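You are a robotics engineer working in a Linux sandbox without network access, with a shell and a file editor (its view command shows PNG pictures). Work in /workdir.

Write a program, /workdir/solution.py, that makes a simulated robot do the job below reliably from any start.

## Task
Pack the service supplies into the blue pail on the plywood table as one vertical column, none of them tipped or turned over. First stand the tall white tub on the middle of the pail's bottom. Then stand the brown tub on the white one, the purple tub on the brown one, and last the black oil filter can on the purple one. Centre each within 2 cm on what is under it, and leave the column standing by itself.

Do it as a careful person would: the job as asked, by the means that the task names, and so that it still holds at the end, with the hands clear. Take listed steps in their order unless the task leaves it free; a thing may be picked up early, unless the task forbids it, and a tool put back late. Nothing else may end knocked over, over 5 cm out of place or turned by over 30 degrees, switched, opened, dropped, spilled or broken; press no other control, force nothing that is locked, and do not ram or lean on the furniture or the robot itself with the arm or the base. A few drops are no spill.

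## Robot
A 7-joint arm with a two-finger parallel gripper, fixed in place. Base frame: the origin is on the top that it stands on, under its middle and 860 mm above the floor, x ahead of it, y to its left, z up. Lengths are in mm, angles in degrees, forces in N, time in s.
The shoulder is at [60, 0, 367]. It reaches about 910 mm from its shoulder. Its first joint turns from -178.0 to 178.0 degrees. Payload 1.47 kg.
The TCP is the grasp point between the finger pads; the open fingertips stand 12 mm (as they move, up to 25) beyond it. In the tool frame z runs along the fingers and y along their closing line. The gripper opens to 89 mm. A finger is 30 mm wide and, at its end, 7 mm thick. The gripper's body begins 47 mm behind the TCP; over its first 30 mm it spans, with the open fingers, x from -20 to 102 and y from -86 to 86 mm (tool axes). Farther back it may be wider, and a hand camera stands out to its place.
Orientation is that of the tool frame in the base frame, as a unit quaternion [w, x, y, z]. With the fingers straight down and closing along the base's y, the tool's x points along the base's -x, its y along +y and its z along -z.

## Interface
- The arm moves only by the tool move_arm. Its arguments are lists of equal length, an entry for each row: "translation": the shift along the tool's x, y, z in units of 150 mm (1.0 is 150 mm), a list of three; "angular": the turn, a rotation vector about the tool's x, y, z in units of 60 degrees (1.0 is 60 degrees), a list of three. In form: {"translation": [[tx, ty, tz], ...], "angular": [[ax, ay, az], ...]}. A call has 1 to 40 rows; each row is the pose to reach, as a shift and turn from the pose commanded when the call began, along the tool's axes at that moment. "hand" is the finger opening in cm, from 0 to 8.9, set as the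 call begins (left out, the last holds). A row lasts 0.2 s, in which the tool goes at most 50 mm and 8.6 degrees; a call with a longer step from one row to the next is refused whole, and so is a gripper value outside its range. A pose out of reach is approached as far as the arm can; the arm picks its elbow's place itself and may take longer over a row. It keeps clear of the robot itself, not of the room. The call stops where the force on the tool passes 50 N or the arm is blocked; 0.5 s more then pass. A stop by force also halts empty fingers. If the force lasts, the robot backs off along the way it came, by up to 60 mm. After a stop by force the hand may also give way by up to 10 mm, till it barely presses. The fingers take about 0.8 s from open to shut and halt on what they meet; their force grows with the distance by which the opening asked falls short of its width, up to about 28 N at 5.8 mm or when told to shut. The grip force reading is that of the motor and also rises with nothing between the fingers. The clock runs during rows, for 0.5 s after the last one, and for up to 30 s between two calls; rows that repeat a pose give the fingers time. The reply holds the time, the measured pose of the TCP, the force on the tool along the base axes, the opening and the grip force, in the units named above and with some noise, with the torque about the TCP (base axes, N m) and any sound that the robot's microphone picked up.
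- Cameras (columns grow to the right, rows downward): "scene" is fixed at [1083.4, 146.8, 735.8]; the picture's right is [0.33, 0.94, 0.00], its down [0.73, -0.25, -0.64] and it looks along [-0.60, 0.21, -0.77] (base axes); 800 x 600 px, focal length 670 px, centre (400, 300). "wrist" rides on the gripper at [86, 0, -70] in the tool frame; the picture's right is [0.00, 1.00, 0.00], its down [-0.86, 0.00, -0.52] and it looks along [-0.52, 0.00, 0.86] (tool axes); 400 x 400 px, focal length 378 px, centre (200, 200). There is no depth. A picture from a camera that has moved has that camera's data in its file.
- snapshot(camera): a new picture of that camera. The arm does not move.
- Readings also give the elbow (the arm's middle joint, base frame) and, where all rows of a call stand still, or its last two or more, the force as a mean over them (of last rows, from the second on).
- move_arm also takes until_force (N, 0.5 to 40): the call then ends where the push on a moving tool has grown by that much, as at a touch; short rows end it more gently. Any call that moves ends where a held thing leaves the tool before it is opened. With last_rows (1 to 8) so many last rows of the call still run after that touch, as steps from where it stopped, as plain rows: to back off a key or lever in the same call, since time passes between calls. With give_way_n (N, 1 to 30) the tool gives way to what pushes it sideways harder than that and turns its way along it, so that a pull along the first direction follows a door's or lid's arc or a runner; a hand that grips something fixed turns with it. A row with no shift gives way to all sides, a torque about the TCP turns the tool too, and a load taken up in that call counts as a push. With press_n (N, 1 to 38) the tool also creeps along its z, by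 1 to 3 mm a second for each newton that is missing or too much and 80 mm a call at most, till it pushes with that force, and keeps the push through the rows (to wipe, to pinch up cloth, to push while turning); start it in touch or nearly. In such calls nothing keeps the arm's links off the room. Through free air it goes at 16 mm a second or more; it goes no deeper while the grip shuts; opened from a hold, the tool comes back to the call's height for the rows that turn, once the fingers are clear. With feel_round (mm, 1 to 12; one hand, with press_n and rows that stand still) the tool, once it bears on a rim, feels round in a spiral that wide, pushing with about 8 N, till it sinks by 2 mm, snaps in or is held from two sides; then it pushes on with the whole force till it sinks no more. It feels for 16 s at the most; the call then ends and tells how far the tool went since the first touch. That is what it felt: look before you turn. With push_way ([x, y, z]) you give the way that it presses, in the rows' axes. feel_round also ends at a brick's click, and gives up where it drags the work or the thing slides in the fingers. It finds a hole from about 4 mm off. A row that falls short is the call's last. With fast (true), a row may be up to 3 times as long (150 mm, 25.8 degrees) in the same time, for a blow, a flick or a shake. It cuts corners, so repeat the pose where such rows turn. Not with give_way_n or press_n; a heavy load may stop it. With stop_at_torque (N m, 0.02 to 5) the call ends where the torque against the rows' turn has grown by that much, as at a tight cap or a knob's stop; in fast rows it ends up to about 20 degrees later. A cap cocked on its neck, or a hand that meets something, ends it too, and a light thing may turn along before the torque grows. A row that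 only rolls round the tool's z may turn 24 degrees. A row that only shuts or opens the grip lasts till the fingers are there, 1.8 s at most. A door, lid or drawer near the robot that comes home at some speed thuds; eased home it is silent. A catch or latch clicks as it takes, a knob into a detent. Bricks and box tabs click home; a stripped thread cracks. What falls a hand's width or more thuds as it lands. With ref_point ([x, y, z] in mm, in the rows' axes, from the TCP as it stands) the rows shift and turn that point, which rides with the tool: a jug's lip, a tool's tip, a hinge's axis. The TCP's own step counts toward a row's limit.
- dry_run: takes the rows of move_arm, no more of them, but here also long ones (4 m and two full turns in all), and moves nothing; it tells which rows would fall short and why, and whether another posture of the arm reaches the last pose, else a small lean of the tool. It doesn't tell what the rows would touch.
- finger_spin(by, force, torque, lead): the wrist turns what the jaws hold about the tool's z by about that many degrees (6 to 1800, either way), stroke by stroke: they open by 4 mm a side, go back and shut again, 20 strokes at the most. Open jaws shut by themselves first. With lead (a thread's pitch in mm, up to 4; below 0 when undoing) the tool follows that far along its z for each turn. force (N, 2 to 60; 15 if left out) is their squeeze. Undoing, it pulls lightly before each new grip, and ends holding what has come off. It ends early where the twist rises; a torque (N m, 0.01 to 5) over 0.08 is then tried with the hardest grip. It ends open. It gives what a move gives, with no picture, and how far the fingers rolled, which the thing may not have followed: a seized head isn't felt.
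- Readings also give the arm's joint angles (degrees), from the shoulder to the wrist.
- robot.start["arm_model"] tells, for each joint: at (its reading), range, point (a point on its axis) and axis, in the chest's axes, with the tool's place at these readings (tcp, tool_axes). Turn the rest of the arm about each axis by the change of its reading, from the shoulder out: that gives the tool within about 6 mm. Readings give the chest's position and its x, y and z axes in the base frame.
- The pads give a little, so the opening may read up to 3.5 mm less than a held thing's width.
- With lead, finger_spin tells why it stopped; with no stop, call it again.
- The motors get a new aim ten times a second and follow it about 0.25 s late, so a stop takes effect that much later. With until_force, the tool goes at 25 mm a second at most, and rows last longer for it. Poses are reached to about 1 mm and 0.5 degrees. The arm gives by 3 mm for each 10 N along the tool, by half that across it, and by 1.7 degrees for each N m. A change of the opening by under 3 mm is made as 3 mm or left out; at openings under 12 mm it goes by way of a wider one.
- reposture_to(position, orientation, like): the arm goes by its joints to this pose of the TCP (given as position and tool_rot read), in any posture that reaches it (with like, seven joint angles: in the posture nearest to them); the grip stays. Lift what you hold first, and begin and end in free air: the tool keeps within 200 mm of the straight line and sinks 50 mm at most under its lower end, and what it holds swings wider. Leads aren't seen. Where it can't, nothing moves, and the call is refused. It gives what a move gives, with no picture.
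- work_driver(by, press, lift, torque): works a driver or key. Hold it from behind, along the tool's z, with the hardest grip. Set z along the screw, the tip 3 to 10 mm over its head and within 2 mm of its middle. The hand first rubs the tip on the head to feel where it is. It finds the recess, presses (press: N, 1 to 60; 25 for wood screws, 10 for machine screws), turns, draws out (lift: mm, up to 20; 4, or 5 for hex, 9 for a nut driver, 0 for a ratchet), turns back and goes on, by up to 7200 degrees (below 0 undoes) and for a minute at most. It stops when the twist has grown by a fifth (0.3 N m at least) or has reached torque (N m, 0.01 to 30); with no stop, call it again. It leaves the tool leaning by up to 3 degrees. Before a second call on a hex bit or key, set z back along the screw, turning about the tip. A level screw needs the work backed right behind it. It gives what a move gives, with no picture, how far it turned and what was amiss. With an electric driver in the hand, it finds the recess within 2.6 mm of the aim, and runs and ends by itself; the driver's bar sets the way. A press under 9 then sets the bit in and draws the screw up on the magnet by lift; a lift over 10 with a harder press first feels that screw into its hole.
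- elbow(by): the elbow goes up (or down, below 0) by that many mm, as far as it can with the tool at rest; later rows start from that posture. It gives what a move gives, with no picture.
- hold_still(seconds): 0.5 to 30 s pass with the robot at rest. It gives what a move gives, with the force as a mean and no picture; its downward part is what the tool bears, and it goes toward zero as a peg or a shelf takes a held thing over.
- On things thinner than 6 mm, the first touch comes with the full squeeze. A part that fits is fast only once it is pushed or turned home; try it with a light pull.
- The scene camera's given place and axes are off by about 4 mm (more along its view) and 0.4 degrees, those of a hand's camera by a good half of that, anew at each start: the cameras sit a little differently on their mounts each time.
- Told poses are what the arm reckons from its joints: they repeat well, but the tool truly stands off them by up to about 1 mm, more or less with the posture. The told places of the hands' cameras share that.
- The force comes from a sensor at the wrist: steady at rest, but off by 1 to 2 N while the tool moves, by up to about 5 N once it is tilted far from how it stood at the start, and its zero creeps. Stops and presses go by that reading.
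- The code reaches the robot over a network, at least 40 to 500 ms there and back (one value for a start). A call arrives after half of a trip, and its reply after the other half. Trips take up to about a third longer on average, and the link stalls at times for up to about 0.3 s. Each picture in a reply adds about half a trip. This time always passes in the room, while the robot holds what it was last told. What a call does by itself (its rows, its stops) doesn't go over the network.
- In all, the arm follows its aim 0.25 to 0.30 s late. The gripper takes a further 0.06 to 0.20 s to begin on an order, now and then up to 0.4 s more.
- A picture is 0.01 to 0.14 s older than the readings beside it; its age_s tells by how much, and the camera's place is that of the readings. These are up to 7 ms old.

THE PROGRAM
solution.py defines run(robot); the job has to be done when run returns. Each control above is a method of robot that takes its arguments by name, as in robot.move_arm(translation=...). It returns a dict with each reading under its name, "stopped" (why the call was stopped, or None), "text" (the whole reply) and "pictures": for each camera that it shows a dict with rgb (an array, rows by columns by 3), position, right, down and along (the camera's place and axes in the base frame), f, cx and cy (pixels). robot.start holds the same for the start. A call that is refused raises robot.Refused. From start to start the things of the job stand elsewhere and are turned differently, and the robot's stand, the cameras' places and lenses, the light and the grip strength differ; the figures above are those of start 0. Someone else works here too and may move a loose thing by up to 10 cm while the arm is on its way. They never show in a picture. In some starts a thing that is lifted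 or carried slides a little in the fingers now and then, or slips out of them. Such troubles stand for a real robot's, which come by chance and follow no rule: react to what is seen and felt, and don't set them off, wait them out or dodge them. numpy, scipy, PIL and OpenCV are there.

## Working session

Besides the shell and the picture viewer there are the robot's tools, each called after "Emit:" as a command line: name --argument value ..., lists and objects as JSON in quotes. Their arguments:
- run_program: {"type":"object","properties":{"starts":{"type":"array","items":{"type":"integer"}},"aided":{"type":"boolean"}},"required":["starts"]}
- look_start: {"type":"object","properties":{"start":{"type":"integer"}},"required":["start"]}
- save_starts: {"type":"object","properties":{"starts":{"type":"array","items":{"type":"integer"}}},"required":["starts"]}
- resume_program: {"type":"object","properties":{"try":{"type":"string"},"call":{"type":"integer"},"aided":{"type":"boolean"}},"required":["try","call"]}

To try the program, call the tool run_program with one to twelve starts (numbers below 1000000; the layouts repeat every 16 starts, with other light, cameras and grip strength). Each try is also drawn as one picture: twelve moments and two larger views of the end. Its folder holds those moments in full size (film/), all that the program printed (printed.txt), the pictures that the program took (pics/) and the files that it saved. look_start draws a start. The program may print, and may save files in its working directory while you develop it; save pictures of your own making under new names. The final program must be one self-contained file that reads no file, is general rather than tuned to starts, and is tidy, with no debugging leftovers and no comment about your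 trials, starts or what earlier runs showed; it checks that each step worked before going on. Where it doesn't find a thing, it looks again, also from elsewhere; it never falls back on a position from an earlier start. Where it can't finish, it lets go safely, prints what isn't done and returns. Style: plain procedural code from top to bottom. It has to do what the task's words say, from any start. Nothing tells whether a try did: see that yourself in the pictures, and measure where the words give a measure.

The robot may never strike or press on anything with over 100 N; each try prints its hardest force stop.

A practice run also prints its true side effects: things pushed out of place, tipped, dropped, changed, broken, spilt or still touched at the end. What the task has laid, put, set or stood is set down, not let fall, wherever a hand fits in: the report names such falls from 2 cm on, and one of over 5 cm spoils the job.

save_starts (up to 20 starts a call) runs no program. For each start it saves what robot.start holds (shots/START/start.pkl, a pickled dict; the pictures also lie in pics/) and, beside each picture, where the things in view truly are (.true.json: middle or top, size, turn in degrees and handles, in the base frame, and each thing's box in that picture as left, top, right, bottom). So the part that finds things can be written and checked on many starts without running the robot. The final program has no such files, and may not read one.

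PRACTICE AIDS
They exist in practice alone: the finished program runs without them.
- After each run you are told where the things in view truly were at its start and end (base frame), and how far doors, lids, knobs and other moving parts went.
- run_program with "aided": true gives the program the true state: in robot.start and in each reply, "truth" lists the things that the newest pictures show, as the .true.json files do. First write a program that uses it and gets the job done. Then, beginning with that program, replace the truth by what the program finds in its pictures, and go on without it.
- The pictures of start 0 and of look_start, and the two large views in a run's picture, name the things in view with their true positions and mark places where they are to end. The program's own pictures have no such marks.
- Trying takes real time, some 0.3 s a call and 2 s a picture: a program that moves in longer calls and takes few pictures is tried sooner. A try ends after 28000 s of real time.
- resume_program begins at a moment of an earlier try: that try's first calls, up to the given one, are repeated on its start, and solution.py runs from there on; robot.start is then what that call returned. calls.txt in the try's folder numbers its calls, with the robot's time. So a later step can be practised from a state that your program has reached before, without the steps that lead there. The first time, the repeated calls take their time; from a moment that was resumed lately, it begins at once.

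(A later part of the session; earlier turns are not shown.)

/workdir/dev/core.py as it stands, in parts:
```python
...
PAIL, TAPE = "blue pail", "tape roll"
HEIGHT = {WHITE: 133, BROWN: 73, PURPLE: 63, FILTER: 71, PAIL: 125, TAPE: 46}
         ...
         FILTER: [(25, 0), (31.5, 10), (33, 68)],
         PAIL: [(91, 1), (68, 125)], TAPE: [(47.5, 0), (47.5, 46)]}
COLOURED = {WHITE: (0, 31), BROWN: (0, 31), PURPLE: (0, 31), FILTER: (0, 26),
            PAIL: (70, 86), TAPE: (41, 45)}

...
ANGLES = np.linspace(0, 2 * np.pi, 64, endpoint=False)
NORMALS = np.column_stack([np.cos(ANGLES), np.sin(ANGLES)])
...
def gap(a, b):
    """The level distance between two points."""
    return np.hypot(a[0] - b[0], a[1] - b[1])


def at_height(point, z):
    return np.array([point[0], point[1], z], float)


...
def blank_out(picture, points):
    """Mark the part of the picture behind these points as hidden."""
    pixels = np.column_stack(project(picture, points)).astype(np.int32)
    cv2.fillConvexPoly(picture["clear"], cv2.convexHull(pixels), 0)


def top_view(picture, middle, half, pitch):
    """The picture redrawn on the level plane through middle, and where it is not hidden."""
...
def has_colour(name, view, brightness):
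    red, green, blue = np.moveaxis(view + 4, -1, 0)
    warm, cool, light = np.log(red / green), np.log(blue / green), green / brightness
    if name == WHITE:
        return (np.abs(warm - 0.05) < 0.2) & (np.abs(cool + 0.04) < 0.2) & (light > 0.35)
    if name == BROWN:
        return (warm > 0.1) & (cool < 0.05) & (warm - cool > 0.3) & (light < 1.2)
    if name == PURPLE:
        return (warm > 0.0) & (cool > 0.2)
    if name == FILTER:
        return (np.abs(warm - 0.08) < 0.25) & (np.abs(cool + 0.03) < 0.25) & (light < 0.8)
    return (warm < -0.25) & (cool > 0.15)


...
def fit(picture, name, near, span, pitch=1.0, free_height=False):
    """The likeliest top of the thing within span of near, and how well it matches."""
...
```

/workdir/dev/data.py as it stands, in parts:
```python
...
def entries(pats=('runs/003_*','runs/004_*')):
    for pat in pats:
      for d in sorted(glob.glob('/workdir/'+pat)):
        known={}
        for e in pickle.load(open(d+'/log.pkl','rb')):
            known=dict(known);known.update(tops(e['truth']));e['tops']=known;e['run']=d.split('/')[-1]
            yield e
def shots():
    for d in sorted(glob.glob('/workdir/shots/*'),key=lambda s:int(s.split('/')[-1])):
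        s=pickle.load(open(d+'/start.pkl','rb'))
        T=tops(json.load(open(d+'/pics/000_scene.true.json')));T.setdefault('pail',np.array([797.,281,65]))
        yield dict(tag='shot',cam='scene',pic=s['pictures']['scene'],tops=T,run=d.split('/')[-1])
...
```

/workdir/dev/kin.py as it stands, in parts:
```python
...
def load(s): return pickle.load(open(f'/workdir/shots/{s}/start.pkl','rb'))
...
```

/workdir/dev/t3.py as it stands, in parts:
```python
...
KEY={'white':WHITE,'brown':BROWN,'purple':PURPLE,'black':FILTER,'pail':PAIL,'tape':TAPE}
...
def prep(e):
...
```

```bash
cd /workdir/dev; cat > t4.py <<'E'
from t3 import *
from scipy.optimize import least_squares
D=[];ims=[]
for e in entries():
    if e['cam']=='wrist': c=prep(e)
    else: continue
    if e['tag'] in('pail','check white','check brown','check black','look white','overview'):
        p=e['tops']['pail'];v,cl=top_view(c,p,200,.5)
        m=np.float32(has_colour(PAIL,v,100))
        if e['run']=='004_start4' and e['tag'] in('pail','look white'): ims.append(np.uint8(v*(0.5+0.5*m[...,None]))[100:700,100:700])
        r=np.arange(75,135,.25)
        for a in ANGLES:
            x=np.float32((200+r*np.cos(a))/.5)[None];y=np.float32((200+r*np.sin(a))/.5)[None]
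            mm=cv2.remap(m,x,y,1)[0];cc=cv2.remap(cl,x,y,0)[0]
            k=np.argmax(mm<.5)
            if k>0 and cc[:k+12].all():
                n=np.array([np.cos(a),np.sin(a)]);eye=c['position']
                D.append((r[k],(r[k]-(eye[:2]-p[:2])@n)/(eye[2]-p[2])))
D=np.array(D)
for lo in np.arange(-.7,.8,.1):
    s=(D[:,1]>=lo)&(D[:,1]<lo+.1)
    if s.sum()>3: print('%.2f'%(lo+.05),s.sum(),np.percentile(D[s,0],[25,50,75]))
cv2.imwrite('/tmp/g.png',np.hstack(ims)[...,::-1])
E
python3 t4.py
```

```text
Traceback (most recent call last):
  File "/workdir/dev/t4.py", line 8, in <module>
    p=e['tops']['pail'];v,cl=top_view(c,p,200,.5)
      ~~~~~~~~~^^^^^^^^
KeyError: 'pail'
```

View /tmp/g.png

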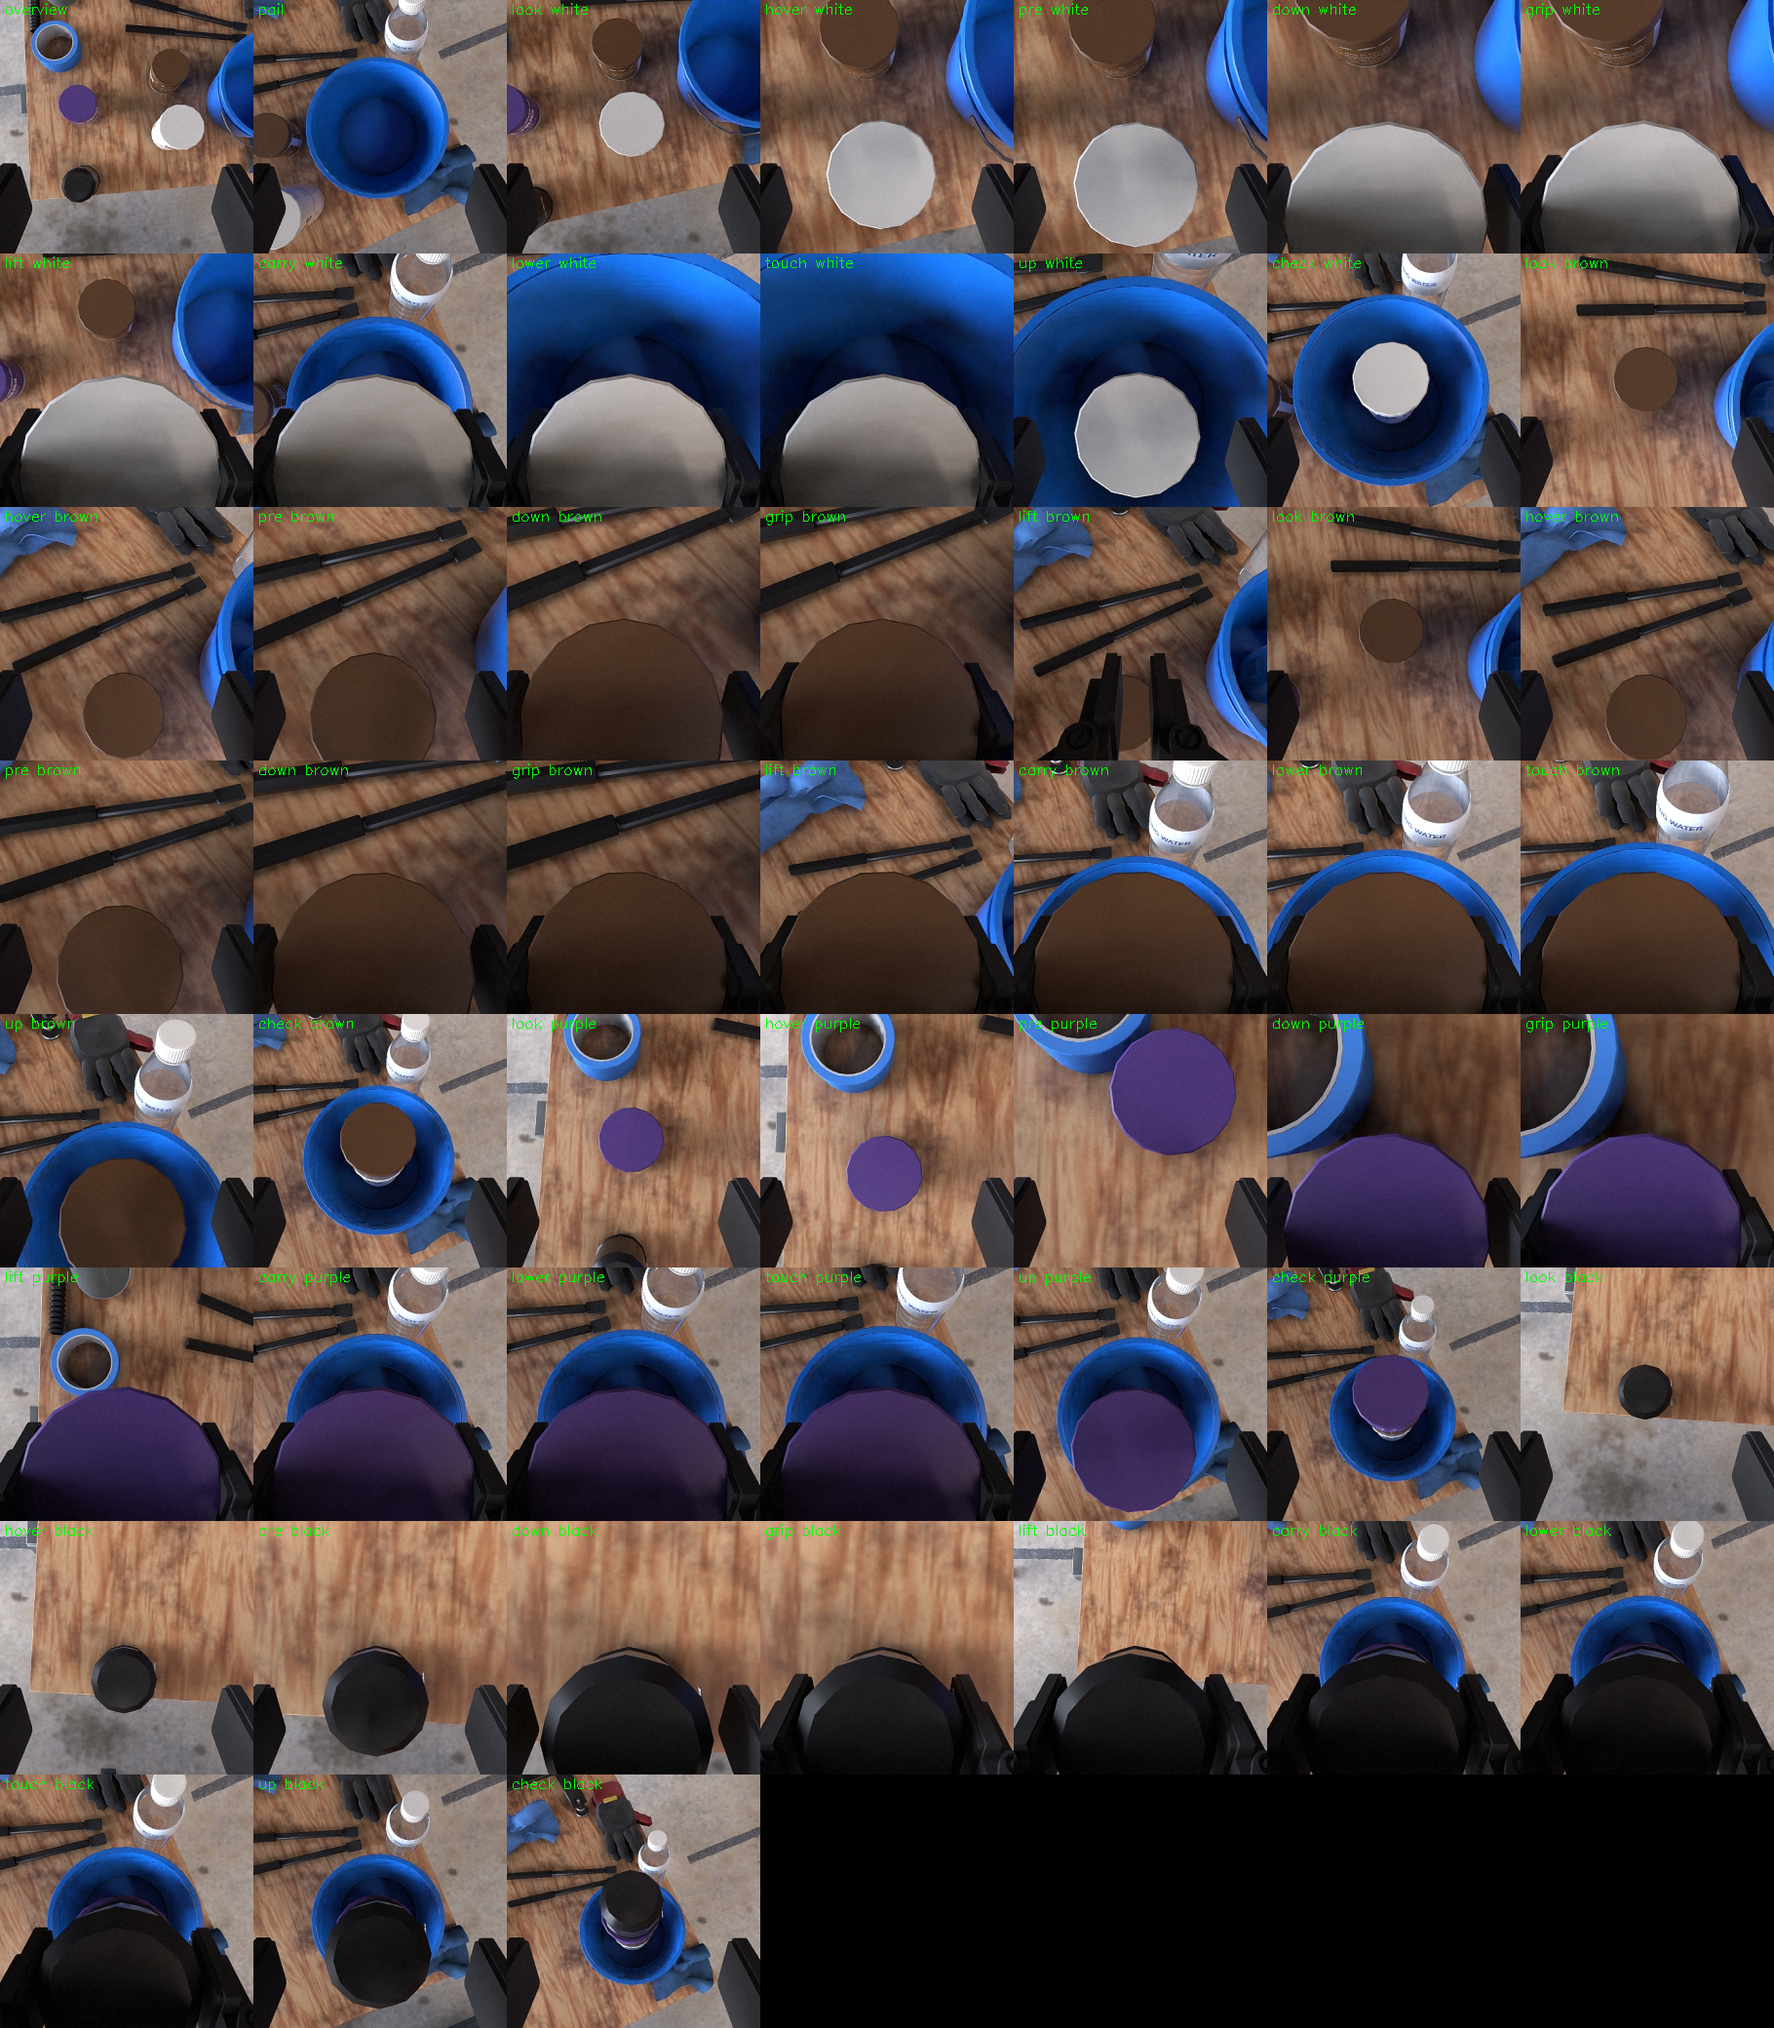

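```bash
cd /workdir/dev; sed -i "s/    if e\['tag'\] in('pail'/    if 'pail' in e['tops'] and e['tag'] in('pail'/" t4.py; python3 t4.py
```

```text
-0.55 10 [109.25   111.625  114.9375]
-0.45 66 [107.5625 114.5    123.1875]
-0.35 107 [102.   105.25 111.  ]
-0.25 73 [ 98.75  99.75 101.25]
-0.15 42 [ 97.75  98.5  100.75]
-0.05 25 [97.25 98.5  99.75]
0.05 84 [96.75 97.25 98.  ]
0.15 691 [97.25 98.   98.75]
0.25 695 [97.25 98.25 99.75]
0.35 413 [97.5  98.25 99.  ]
0.45 625 [97.75 98.5  99.25]
0.55 152 [98.25 98.75 99.75]
0.65 182 [ 98.  99. 100.]
```

View /tmp/g.png

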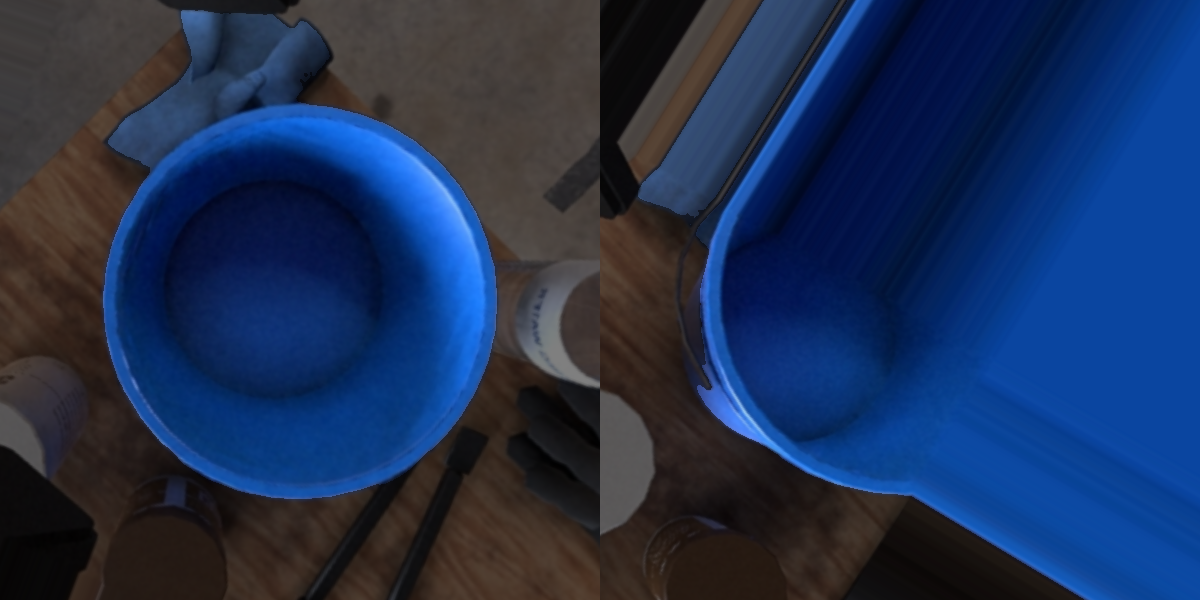

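```bash
cd /workdir/dev; cat > t5.py <<'E'
from t3 import *
# silhouette tangent lines in the (radius, depth) half plane -> support function of the pail's profile
D=[]
for e in entries():
    c=prep(e)
    if 'pail' in e['tops'] and e['cam']=='wrist' and e['tag'].split()[0] in('pail','look','overview','hover','pre','check'):
        p=e['tops']['pail'];v,cl=top_view(c,p,220,.5)
        m=np.float32(has_colour(PAIL,v,100));eye=c['position']
        r=np.arange(92,200,.25)
        for n in NORMALS:
            en=(eye[:2]-p[:2])
            if en@n>90 and en@n<.99*np.linalg.norm(en): continue
            x=np.float32((220+r*n[0])/.5)[None];y=np.float32((220+r*n[1])/.5)[None]
            mm=cv2.remap(m,x,y,1)[0];cc=cv2.remap(cl,x,y,0)[0];k=np.argmax(mm<.5)
            if k>0 and cc[:k+12].all(): D.append((r[k],(r[k]-en@n)/(eye[2]-p[2])))
D=np.array(D)
for lo in np.arange(-1.2,1.2,.1):
    s=(D[:,1]>=lo)&(D[:,1]<lo+.1)
    if s.sum()>3: print('%.2f'%np.median(D[s,1]),s.sum(),np.percentile(D[s,0],[25,50,75]))
E
python3 t5.py; python3 - <<'E'
import json
t=json.load(open('/workdir/shots/0/pics/000_scene.true.json'));t=t['things'] if isinstance(t,dict) else t
for x in t:
    if 'pail' in x['name']: print(x)
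E
```

```text
-0.53 15 [109.25  111.25  112.875]
-0.44 34 [108.25 113.75 125.  ]
-0.33 57 [106.25 112.   117.  ]
-0.27 29 [ 99.  100.5 110.5]
0.09 86 [96.75 97.25 98.  ]
0.15 901 [97.25 98.   98.75]
0.25 966 [ 97.25  98.5  100.  ]
0.35 733 [97.25 98.25 99.  ]
0.45 638 [97.75 98.5  99.25]
0.55 154 [98.25 98.75 99.75]
0.64 182 [ 98.  99. 100.]
{'name': 'blue pail', 'top': [797.0, 281.0, -56.0], 'size': [114.0, 114.0], 'yaw': -135.0}
{'name': 'pail bail', 'centre': [770.0, 224.0, 15.0], 'moves': 'turns', 'axis': [-0.9, 0.43, 0.0], 'pivot': [797.0, 281.0, 49.0], 'now': -0.0, 'shut_open': [0.0, 236.0], 'box': [337, 501, 423, 591]}
{'name': 'small pail', 'centre': [797.0, 281.0, 3.0], 'size': [186.0, 181.0, 125.0], 'yaw': -135.0, 'tilt': 0, 'foot_top_z': [-60.0, 65.0], 'box': [339, 405, 524, 599]}
```

```bash
cd /workdir/dev; sed -i 's/PAIL: \[(91, 1), (68, 125)\]/PAIL: [(97.7, 0), (75, 125)]/; s/PAIL: (70, 86)/PAIL: (74, 92)/' core.py; python3 t3.py | grep -E "pail"; cat > t6.py <<'E'
from t3 import *
t0=time.time();S={}
for e in shots():
    c=prep(e);aim=c['position']-c['along']*c['position'][2]/c['along'][2]
    res=[]
    for z in range(-100,251,35):
        aim=c['position']+c['along']*(z-c['position'][2])/c['along'][2]
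        res.append(fit(c,PAIL,aim,700,3.0,True))
    top,sc=max(res,key=lambda r:r[1])
    line='%3s pail %s %.2f'%(e['run'],np.round(top-e['tops']['pail']),sc)
    for k in('white','brown','purple','black'):
        p=e['tops'].get(k)
        t,s=fit(c,KEY[k],at_height(e['tops']['pail'],-60+HEIGHT[KEY[k]]),600,1.5)
        line+=' | %s %3.0f %.2f %.3f'%(k,gap(t,p) if p is not None else -1,s,fit.rough)
    print(line)
print(time.time()-t0)
E
python3 t6.py
```

```text
pail   check     26 score 0.78-0.80 rough 0.001 err 1.3/3.3 dz 1.7+-1.2
pail   pail      13 score 0.79-0.80 rough 0.000 err 1.5/3.0 dz 1.7+-1.2
  0 pail [  3.   3. -18.] 0.86 | white  15 0.91 0.003 | brown  16 0.85 0.009 | purple  19 0.88 0.006 | black 294 0.78 0.091
  1 pail [ -6.  -0. -13.] 0.87 | white   6 0.88 0.005 | brown  11 0.83 0.028 | purple   9 0.82 0.013 | black   9 0.91 0.097
  2 pail [8. 4. 7.] 0.89 | white   8 0.92 0.004 | brown   9 0.87 0.010 | purple   6 0.88 0.006 | black 242 0.70 0.091
  3 pail [-0.  1. -6.] 0.90 | white   4 0.86 0.004 | brown   9 0.81 0.019 | purple   4 0.87 0.008 | black 215 0.72 0.059
  4 pail [ 11.  37. -31.] 0.84 | white 147 0.86 0.075 | brown 148 0.52 0.056 | purple  11 0.72 0.010 | black  10 0.89 0.096
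  5 pail [ 7. -8.  7.] 0.90 | white  10 0.90 0.007 | brown  17 0.76 0.025 | purple  14 0.86 0.012 | black 263 0.71 0.089
  6 pail [-39.  33. -51.] 0.77 | white   6 0.75 0.006 | brown  72 0.57 0.040 | purple   3 0.88 0.011 | black 231 0.73 0.067
  7 pail [ -5.  10. -19.] 0.88 | white   6 0.87 0.004 | brown   6 0.74 0.011 | purple   7 0.87 0.007 | black   9 0.91 0.090
  8 pail [-0.  4. -1.] 0.82 | white 259 0.85 0.098 | brown   4 0.77 0.013 | purple 424 0.00 0.013 | black 270 0.77 0.058
  9 pail [-6.  5. -1.] 0.69 | white 323 0.87 0.096 | brown   6 0.82 0.016 | purple   9 0.84 0.015 | black   9 0.89 0.084
 10 pail [ -3.   4. -10.] 0.79 | white   6 0.87 0.004 | brown   6 0.75 0.010 | purple 355 0.00 0.010 | black 257 0.80 0.061
 11 pail [-61.  -6. -74.] 0.70 | white 261 0.87 0.096 | brown 349 0.57 0.069 | purple  31 0.57 0.062 | black 254 0.74 0.066
 12 pail [-2. -5.  4.] 0.79 | white   5 0.87 0.003 | brown   7 0.69 0.011 | purple   5 0.88 0.008 | black   4 0.82 0.070
 13 pail [ 19.  21. -15.] 0.90 | white 198 0.91 0.065 | brown   9 0.78 0.019 | purple  12 0.82 0.016 | black  10 0.87 0.110
 14 pail [  3.   4. -15.] 0.90 | white  12 0.89 0.006 | brown  13 0.70 0.038 | purple  13 0.84 0.014 | black 277 0.73 0.071
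 15 pail [ -6. -15. -35.] 0.69 | white  10 0.79 0.008 | brown 273 0.93 0.106 | purple  13 0.86 0.018 | black  10 0.87 0.094
 16 pail [-11.   7. -22.] 0.86 | white   4 0.92 0.005 | brown   4 0.77 0.011 | purple   5 0.86 0.010 | black   5 0.81 0.091
 17 pail [ 12.  57. -52.] 0.84 | white  18 0.88 0.007 | brown  21 0.70 0.020 | purple  24 0.73 0.015 | black  21 0.85 0.125
 18 pail [-5. 10. 10.] 0.85 | white   3 0.78 0.007 | brown   7 0.58 0.018 | purple   2 0.81 0.012 | black   2 0.85 0.117
 19 pail [-28.  11. -33.] 0.72 | white   3 0.62 0.005 | brown 315 0.50 0.052 | purple   2 0.86 0.011 | black   3 0.88 0.087
 20 pail [ 4.  3. -2.] 0.66 | white   5 0.78 0.005 | brown   8 0.61 0.015 | purple   3 0.78 0.012 | black   4 0.77 0.086
 21 pail [16. 51.  5.] 0.70 | white 370 0.90 0.124 | brown  15 0.74 0.019 | purple  10 0.80 0.013 | black  14 0.90 0.102
 22 pail [ 1. -5. -6.] 0.90 | white   1 0.73 0.006 | brown   2 0.74 0.012 | purple   1 0.79 0.010 | black   1 0.88 0.088
 23 pail [ -1.   6. -16.] 0.89 | white   8 0.82 0.005 | brown  15 0.69 0.019 | purple  10 0.87 0.007 | black  11 0.92 0.100
 24 pail [-24.  33. -39.] 0.76 | white   3 0.89 0.007 | brown   4 0.72 0.016 | purple   3 0.70 0.015 | black   3 0.91 0.089
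 25 pail [  3.  14. -27.] 0.90 | white  14 0.90 0.007 | brown  17 0.82 0.016 | purple  14 0.82 0.014 | black 226 0.73 0.066
 26 pail [-7. -2.  9.] 0.81 | white  11 0.79 0.004 | brown 205 0.86 0.064 | purple  10 0.84 0.007 | black  12 0.85 0.068
 27 pail [-16.  14. -17.] 0.84 | white   7 0.91 0.005 | brown   8 0.85 0.011 | purple   9 0.88 0.007 | black 256 0.74 0.056
 28 pail [-7. -5. -4.] 0.86 | white 217 0.90 0.149 | brown  13 0.70 0.014 | purple  11 0.78 0.006 | black  13 0.86 0.085
 29 pail [  0.  50. -33.] 0.83 | white 151 0.85 0.065 | brown   9 0.83 0.013 | purple  11 0.74 0.014 | black 175 0.71 0.053
 30 pail [ -3.  -3. -15.] 0.91 | white  10 0.89 0.007 | brown  15 0.74 0.038 | purple  14 0.87 0.012 | black 261 0.73 0.068
 31 pail [-11.   9. -14.] 0.82 | white   6 0.90 0.006 | brown   7 0.75 0.017 | purple   7 0.87 0.011 | black   6 0.90 0.089
 41 pail [-3. 10.  0.] 0.86 | white 371 0.87 0.142 | brown 674 0.76 0.154 | purple  10 0.79 0.013 | black  11 0.88 0.102
 44 pail [ 11.  27. -27.] 0.84 | white 157 0.86 0.063 | brown  15 0.76 0.027 | purple  17 0.63 0.034 | black  15 0.90 0.128
 47 pail [-4. -5. -2.] 0.78 | white   5 0.83 0.007 | brown 267 0.73 0.168 | purple   5 0.83 0.016 | black   5 0.88 0.091
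 63 pail [ -39. -648.   11.] 0.74 | white 317 0.85 0.224 | brown  11 0.67 0.010 | purple   8 0.86 0.004 | black   8 0.85 0.086
73.93505716323853
```

```bash
cd /workdir/dev; cat > t7.py <<'E'
from t3 import *
np.set_printoptions(precision=2,suppress=True,linewidth=200)
def stat(c,p):
    v,cl=top_view(c,p,18,1.);b=np.percentile(c['rgb'][...,1],70)+4
    if cl.mean()<.5: return None
    r,g,bl=(v[cl>0]+4).T
    return np.median(np.log(r/g)),np.median(np.log(bl/g)),np.median(g/b),np.percentile(g/b,80)
S={};tiles=[]
for e in list(shots())+[e for e in entries() if e['tag'].split()[0] in('overview','look','pre','down','check')]:
    c=prep(e)
    for k in('white','brown','purple','black'):
        if e['cam']=='wrist' and e['tag']!='overview' and k not in e['tag']: continue
        if e['cam']=='scene' and e['tag']!='shot': continue
        if k in e['tops']:
            s=stat(c,e['tops'][k])
            if s: S.setdefault((k,e['cam']),[]).append(s)
    if e['tag']=='shot' and e['run'] in('8','10','63','0','11','19'): tiles.append(cv2.resize(c['rgb'],(600,450)))
for k in sorted(S):
    v=np.array(S[k]);print(k,len(v))
    for i,n in enumerate(('warm','cool','light','light80')): print('   ',n,np.percentile(v[:,i],[0,5,50,95,100]))
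cv2.imwrite('/tmp/g.png',np.vstack([np.hstack(tiles[:3]),np.hstack(tiles[3:])])[...,::-1])
E
python3 t7.py
```

```text
('black', 'scene') 36
    warm [-0.06 -0.03  0.06  0.13  0.14]
    cool [-0.12 -0.1  -0.05  0.06  0.11]
    light [0.22 0.23 0.41 0.76 1.09]
    light80 [0.24 0.28 0.65 1.21 1.42]
('black', 'wrist') 65
    warm [0.   0.03 0.07 0.2  0.24]
    cool [-0.17 -0.16 -0.07  0.04  0.1 ]
    light [0.1  0.15 0.24 0.3  0.31]
    light80 [0.18 0.2  0.25 0.32 0.35]
('brown', 'scene') 36
    warm [0.13 0.16 0.28 0.41 0.43]
    cool [-0.5  -0.4  -0.21 -0.06 -0.01]
    light [0.31 0.34 0.56 0.74 0.83]
    light80 [0.32 0.34 0.57 0.75 0.86]
('brown', 'wrist') 71
    warm [0.33 0.34 0.38 0.5  0.55]
    cool [-0.58 -0.5  -0.39 -0.28 -0.25]
    light [0.24 0.28 0.48 0.6  0.62]
    light80 [0.33 0.39 0.5  0.63 0.68]
('purple', 'scene') 36
    warm [0.05 0.08 0.23 0.38 0.42]
    cool [0.13 0.18 0.46 0.67 0.76]
    light [0.33 0.36 0.61 0.88 1.15]
    light80 [0.36 0.38 0.62 0.9  1.17]
('purple', 'wrist') 70
    warm [0.3  0.31 0.35 0.49 0.53]
    cool [0.55 0.58 0.63 0.77 0.83]
    light [0.22 0.29 0.43 0.5  0.53]
    light80 [0.29 0.36 0.46 0.52 0.68]
('white', 'scene') 36
    warm [-0.01 -0.01  0.05  0.07  0.1 ]
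    cool [-0.1  -0.1  -0.06  0.01  0.03]
    light [0.99 1.08 1.51 1.68 1.88]
    light80 [1.   1.09 1.52 1.69 1.89]
('white', 'wrist') 68
    warm [-0.    0.01  0.03  0.14  0.18]
    cool [-0.16 -0.13 -0.07  0.01  0.03]
    light [0.62 0.86 1.5  1.7  1.74]
    light80 [0.98 1.17 1.53 1.71 1.75]
```

View /tmp/g.png

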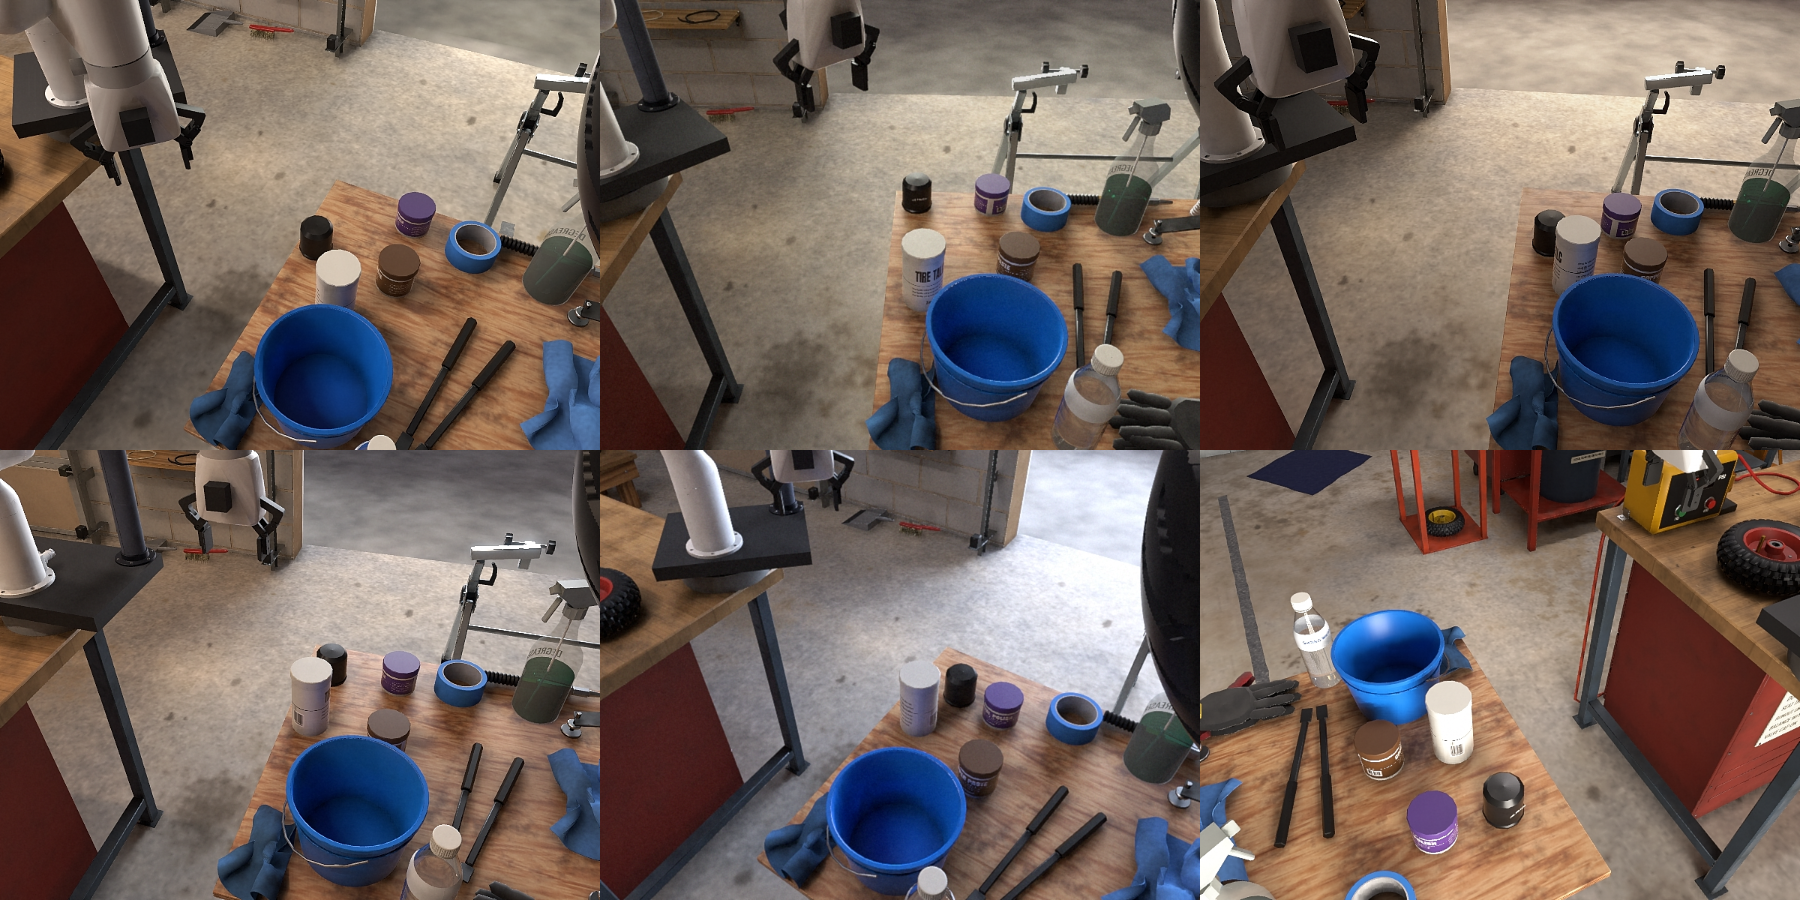

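```bash
cd /workdir/dev; python3 - <<'E'
s=open('core.py').read()
s=s.replace("(np.abs(warm - 0.05) < 0.2) & (np.abs(cool + 0.04) < 0.2) & (light > 0.35)","(np.abs(warm - 0.07) < 0.24) & (np.abs(cool + 0.06) < 0.24) & (light > 0.4)")
s=s.replace("(warm > 0.1) & (cool < 0.05) & (warm - cool > 0.3) & (light < 1.2)","(warm > 0.1) & (cool < 0.0) & (warm - cool > 0.35) & (light < 1.1)")
s=s.replace("(warm > 0.0) & (cool > 0.2)","(warm > 0.05) & (cool > 0.15)")
s=s.replace("(np.abs(warm - 0.08) < 0.25) & (np.abs(cool + 0.03) < 0.25) & (light < 0.8)","(np.abs(warm - 0.1) < 0.26) & (np.abs(cool + 0.04) < 0.26) & (light < 0.8)")
open('core.py','w').write(s)
E
cat > t8.py <<'E'
from t3 import *
def ring(top,r): return np.column_stack([top[:2]+r*NORMALS,np.full(64,top[2])])
S={}
for e in entries():
    g=e['tag'].split()[0]
    if e['cam']!='wrist' or g not in('overview','look','pail','check','hover'): continue
    c=prep(e);eye=c['position'];aim=eye+c['along']*(-60-eye[2])/c['along'][2]
    t,s=fit(c,TAPE,at_height(aim,-14),330,1.5)
    if g in('overview',) or e['tag']=='look purple': S.setdefault('tape '+g,[]).append((s,e['run'],np.round(t[:2])))
    if s>.5: blank_out(c,ring(t,44))
    for k in('white','brown','purple','black'):
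        cc=dict(c,clear=c['clear'].copy())
        if k in e['tops'] and e['tops'][k][2]<80: blank_out(cc,ring(e['tops'][k],48))
        t,s=fit(cc,KEY[k],at_height(aim,-60+HEIGHT[KEY[k]]),330,1.5)
        who=[n for n,p in e['tops'].items() if gap(p,t)<60]
        S.setdefault(k,[]).append((s,e['run'],e['tag'],np.round(t[:2]),who,round(fit.rough,3)))
for k,v in S.items():
    v.sort(key=lambda x:-x[0]);print(k)
    for x in v[:(14 if 'tape' in k else 6)]: print('   %.2f'%x[0],*x[1:])
E
python3 t8.py
```

```text
tape overview
   0.94 004_start2 [623. 665.]
   0.91 004_start7 [626. 659.]
   0.91 004_start9 [625. 662.]
   0.91 003_start0 [626. 662.]
   0.91 004_start5 [659. 701.]
   0.91 004_start4 [625. 664.]
   0.91 004_start12 [627. 664.]
   0.91 004_start6 [627. 662.]
   0.90 004_start1 [625. 663.]
   0.90 004_start10 [626. 662.]
   0.90 004_start3 [625. 664.]
   0.90 004_start8 [623. 662.]
   0.90 004_start11 [-27. 910.]
white
   0.71 004_start9 overview [696. 676.] [] 0.026
   0.65 004_start8 check white [935. 300.] [] 0.135
   0.65 004_start6 check white [938. 300.] [] 0.155
   0.65 004_start7 check white [960. 294.] [] 0.051
   0.65 004_start11 check white [450. 874.] [] 0.143
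   0.63 004_start6 check brown [987. 389.] [] 0.029
brown
   0.89 004_start10 check white [1007.  303.] [] 0.027
   0.89 003_start0 check white [1008.  301.] [] 0.039
   0.87 004_start12 check white [1010.  302.] [] 0.026
   0.86 004_start9 check white [1007.  300.] [] 0.031
   0.86 004_start7 check white [1007.  297.] [] 0.033
   0.67 004_start2 hover brown [571. 427.] ['black'] 0.099
purple
   0.38 004_start3 check purple [795. 284.] ['white', 'pail', 'brown', 'purple'] 0.062
   0.37 004_start2 check purple [795. 283.] ['white', 'pail', 'brown', 'purple'] 0.071
   0.37 004_start10 check purple [797. 281.] ['white', 'pail', 'brown', 'purple'] 0.08
   0.36 004_start9 check purple [796. 282.] ['white', 'brown', 'purple', 'pail'] 0.066
   0.36 004_start1 check purple [797. 281.] ['white', 'pail', 'brown', 'purple'] 0.064
   0.36 004_start5 check purple [832. 317.] ['white', 'pail', 'brown', 'purple'] 0.113
black
   0.68 003_start0 check white [981. 381.] [] 0.091
   0.68 004_start7 check white [979. 377.] [] 0.101
   0.67 004_start1 check white [980. 381.] [] 0.14
   0.67 004_start6 pail [716. 458.] ['brown'] 0.021
   0.66 004_start8 check white [977. 381.] [] 0.135
   0.63 004_start10 check white [987. 374.] [] 0.138
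tape look
   0.97 004_start7 [625. 659.]
   0.95 004_start10 [626. 661.]
   0.93 003_start0 [626. 662.]
   0.92 004_start11 [-27. 910.]
   0.92 004_start10 [626. 663.]
   0.92 004_start10 [626. 663.]
   0.92 004_start12 [626. 663.]
   0.92 004_start8 [623. 660.]
   0.92 004_start5 [660. 700.]
   0.91 004_start6 [626. 662.]
   0.91 004_start4 [626. 663.]
   0.90 004_start3 [625. 663.]
   0.89 004_start1 [626. 662.]
   0.88 004_start9 [625. 663.]
```

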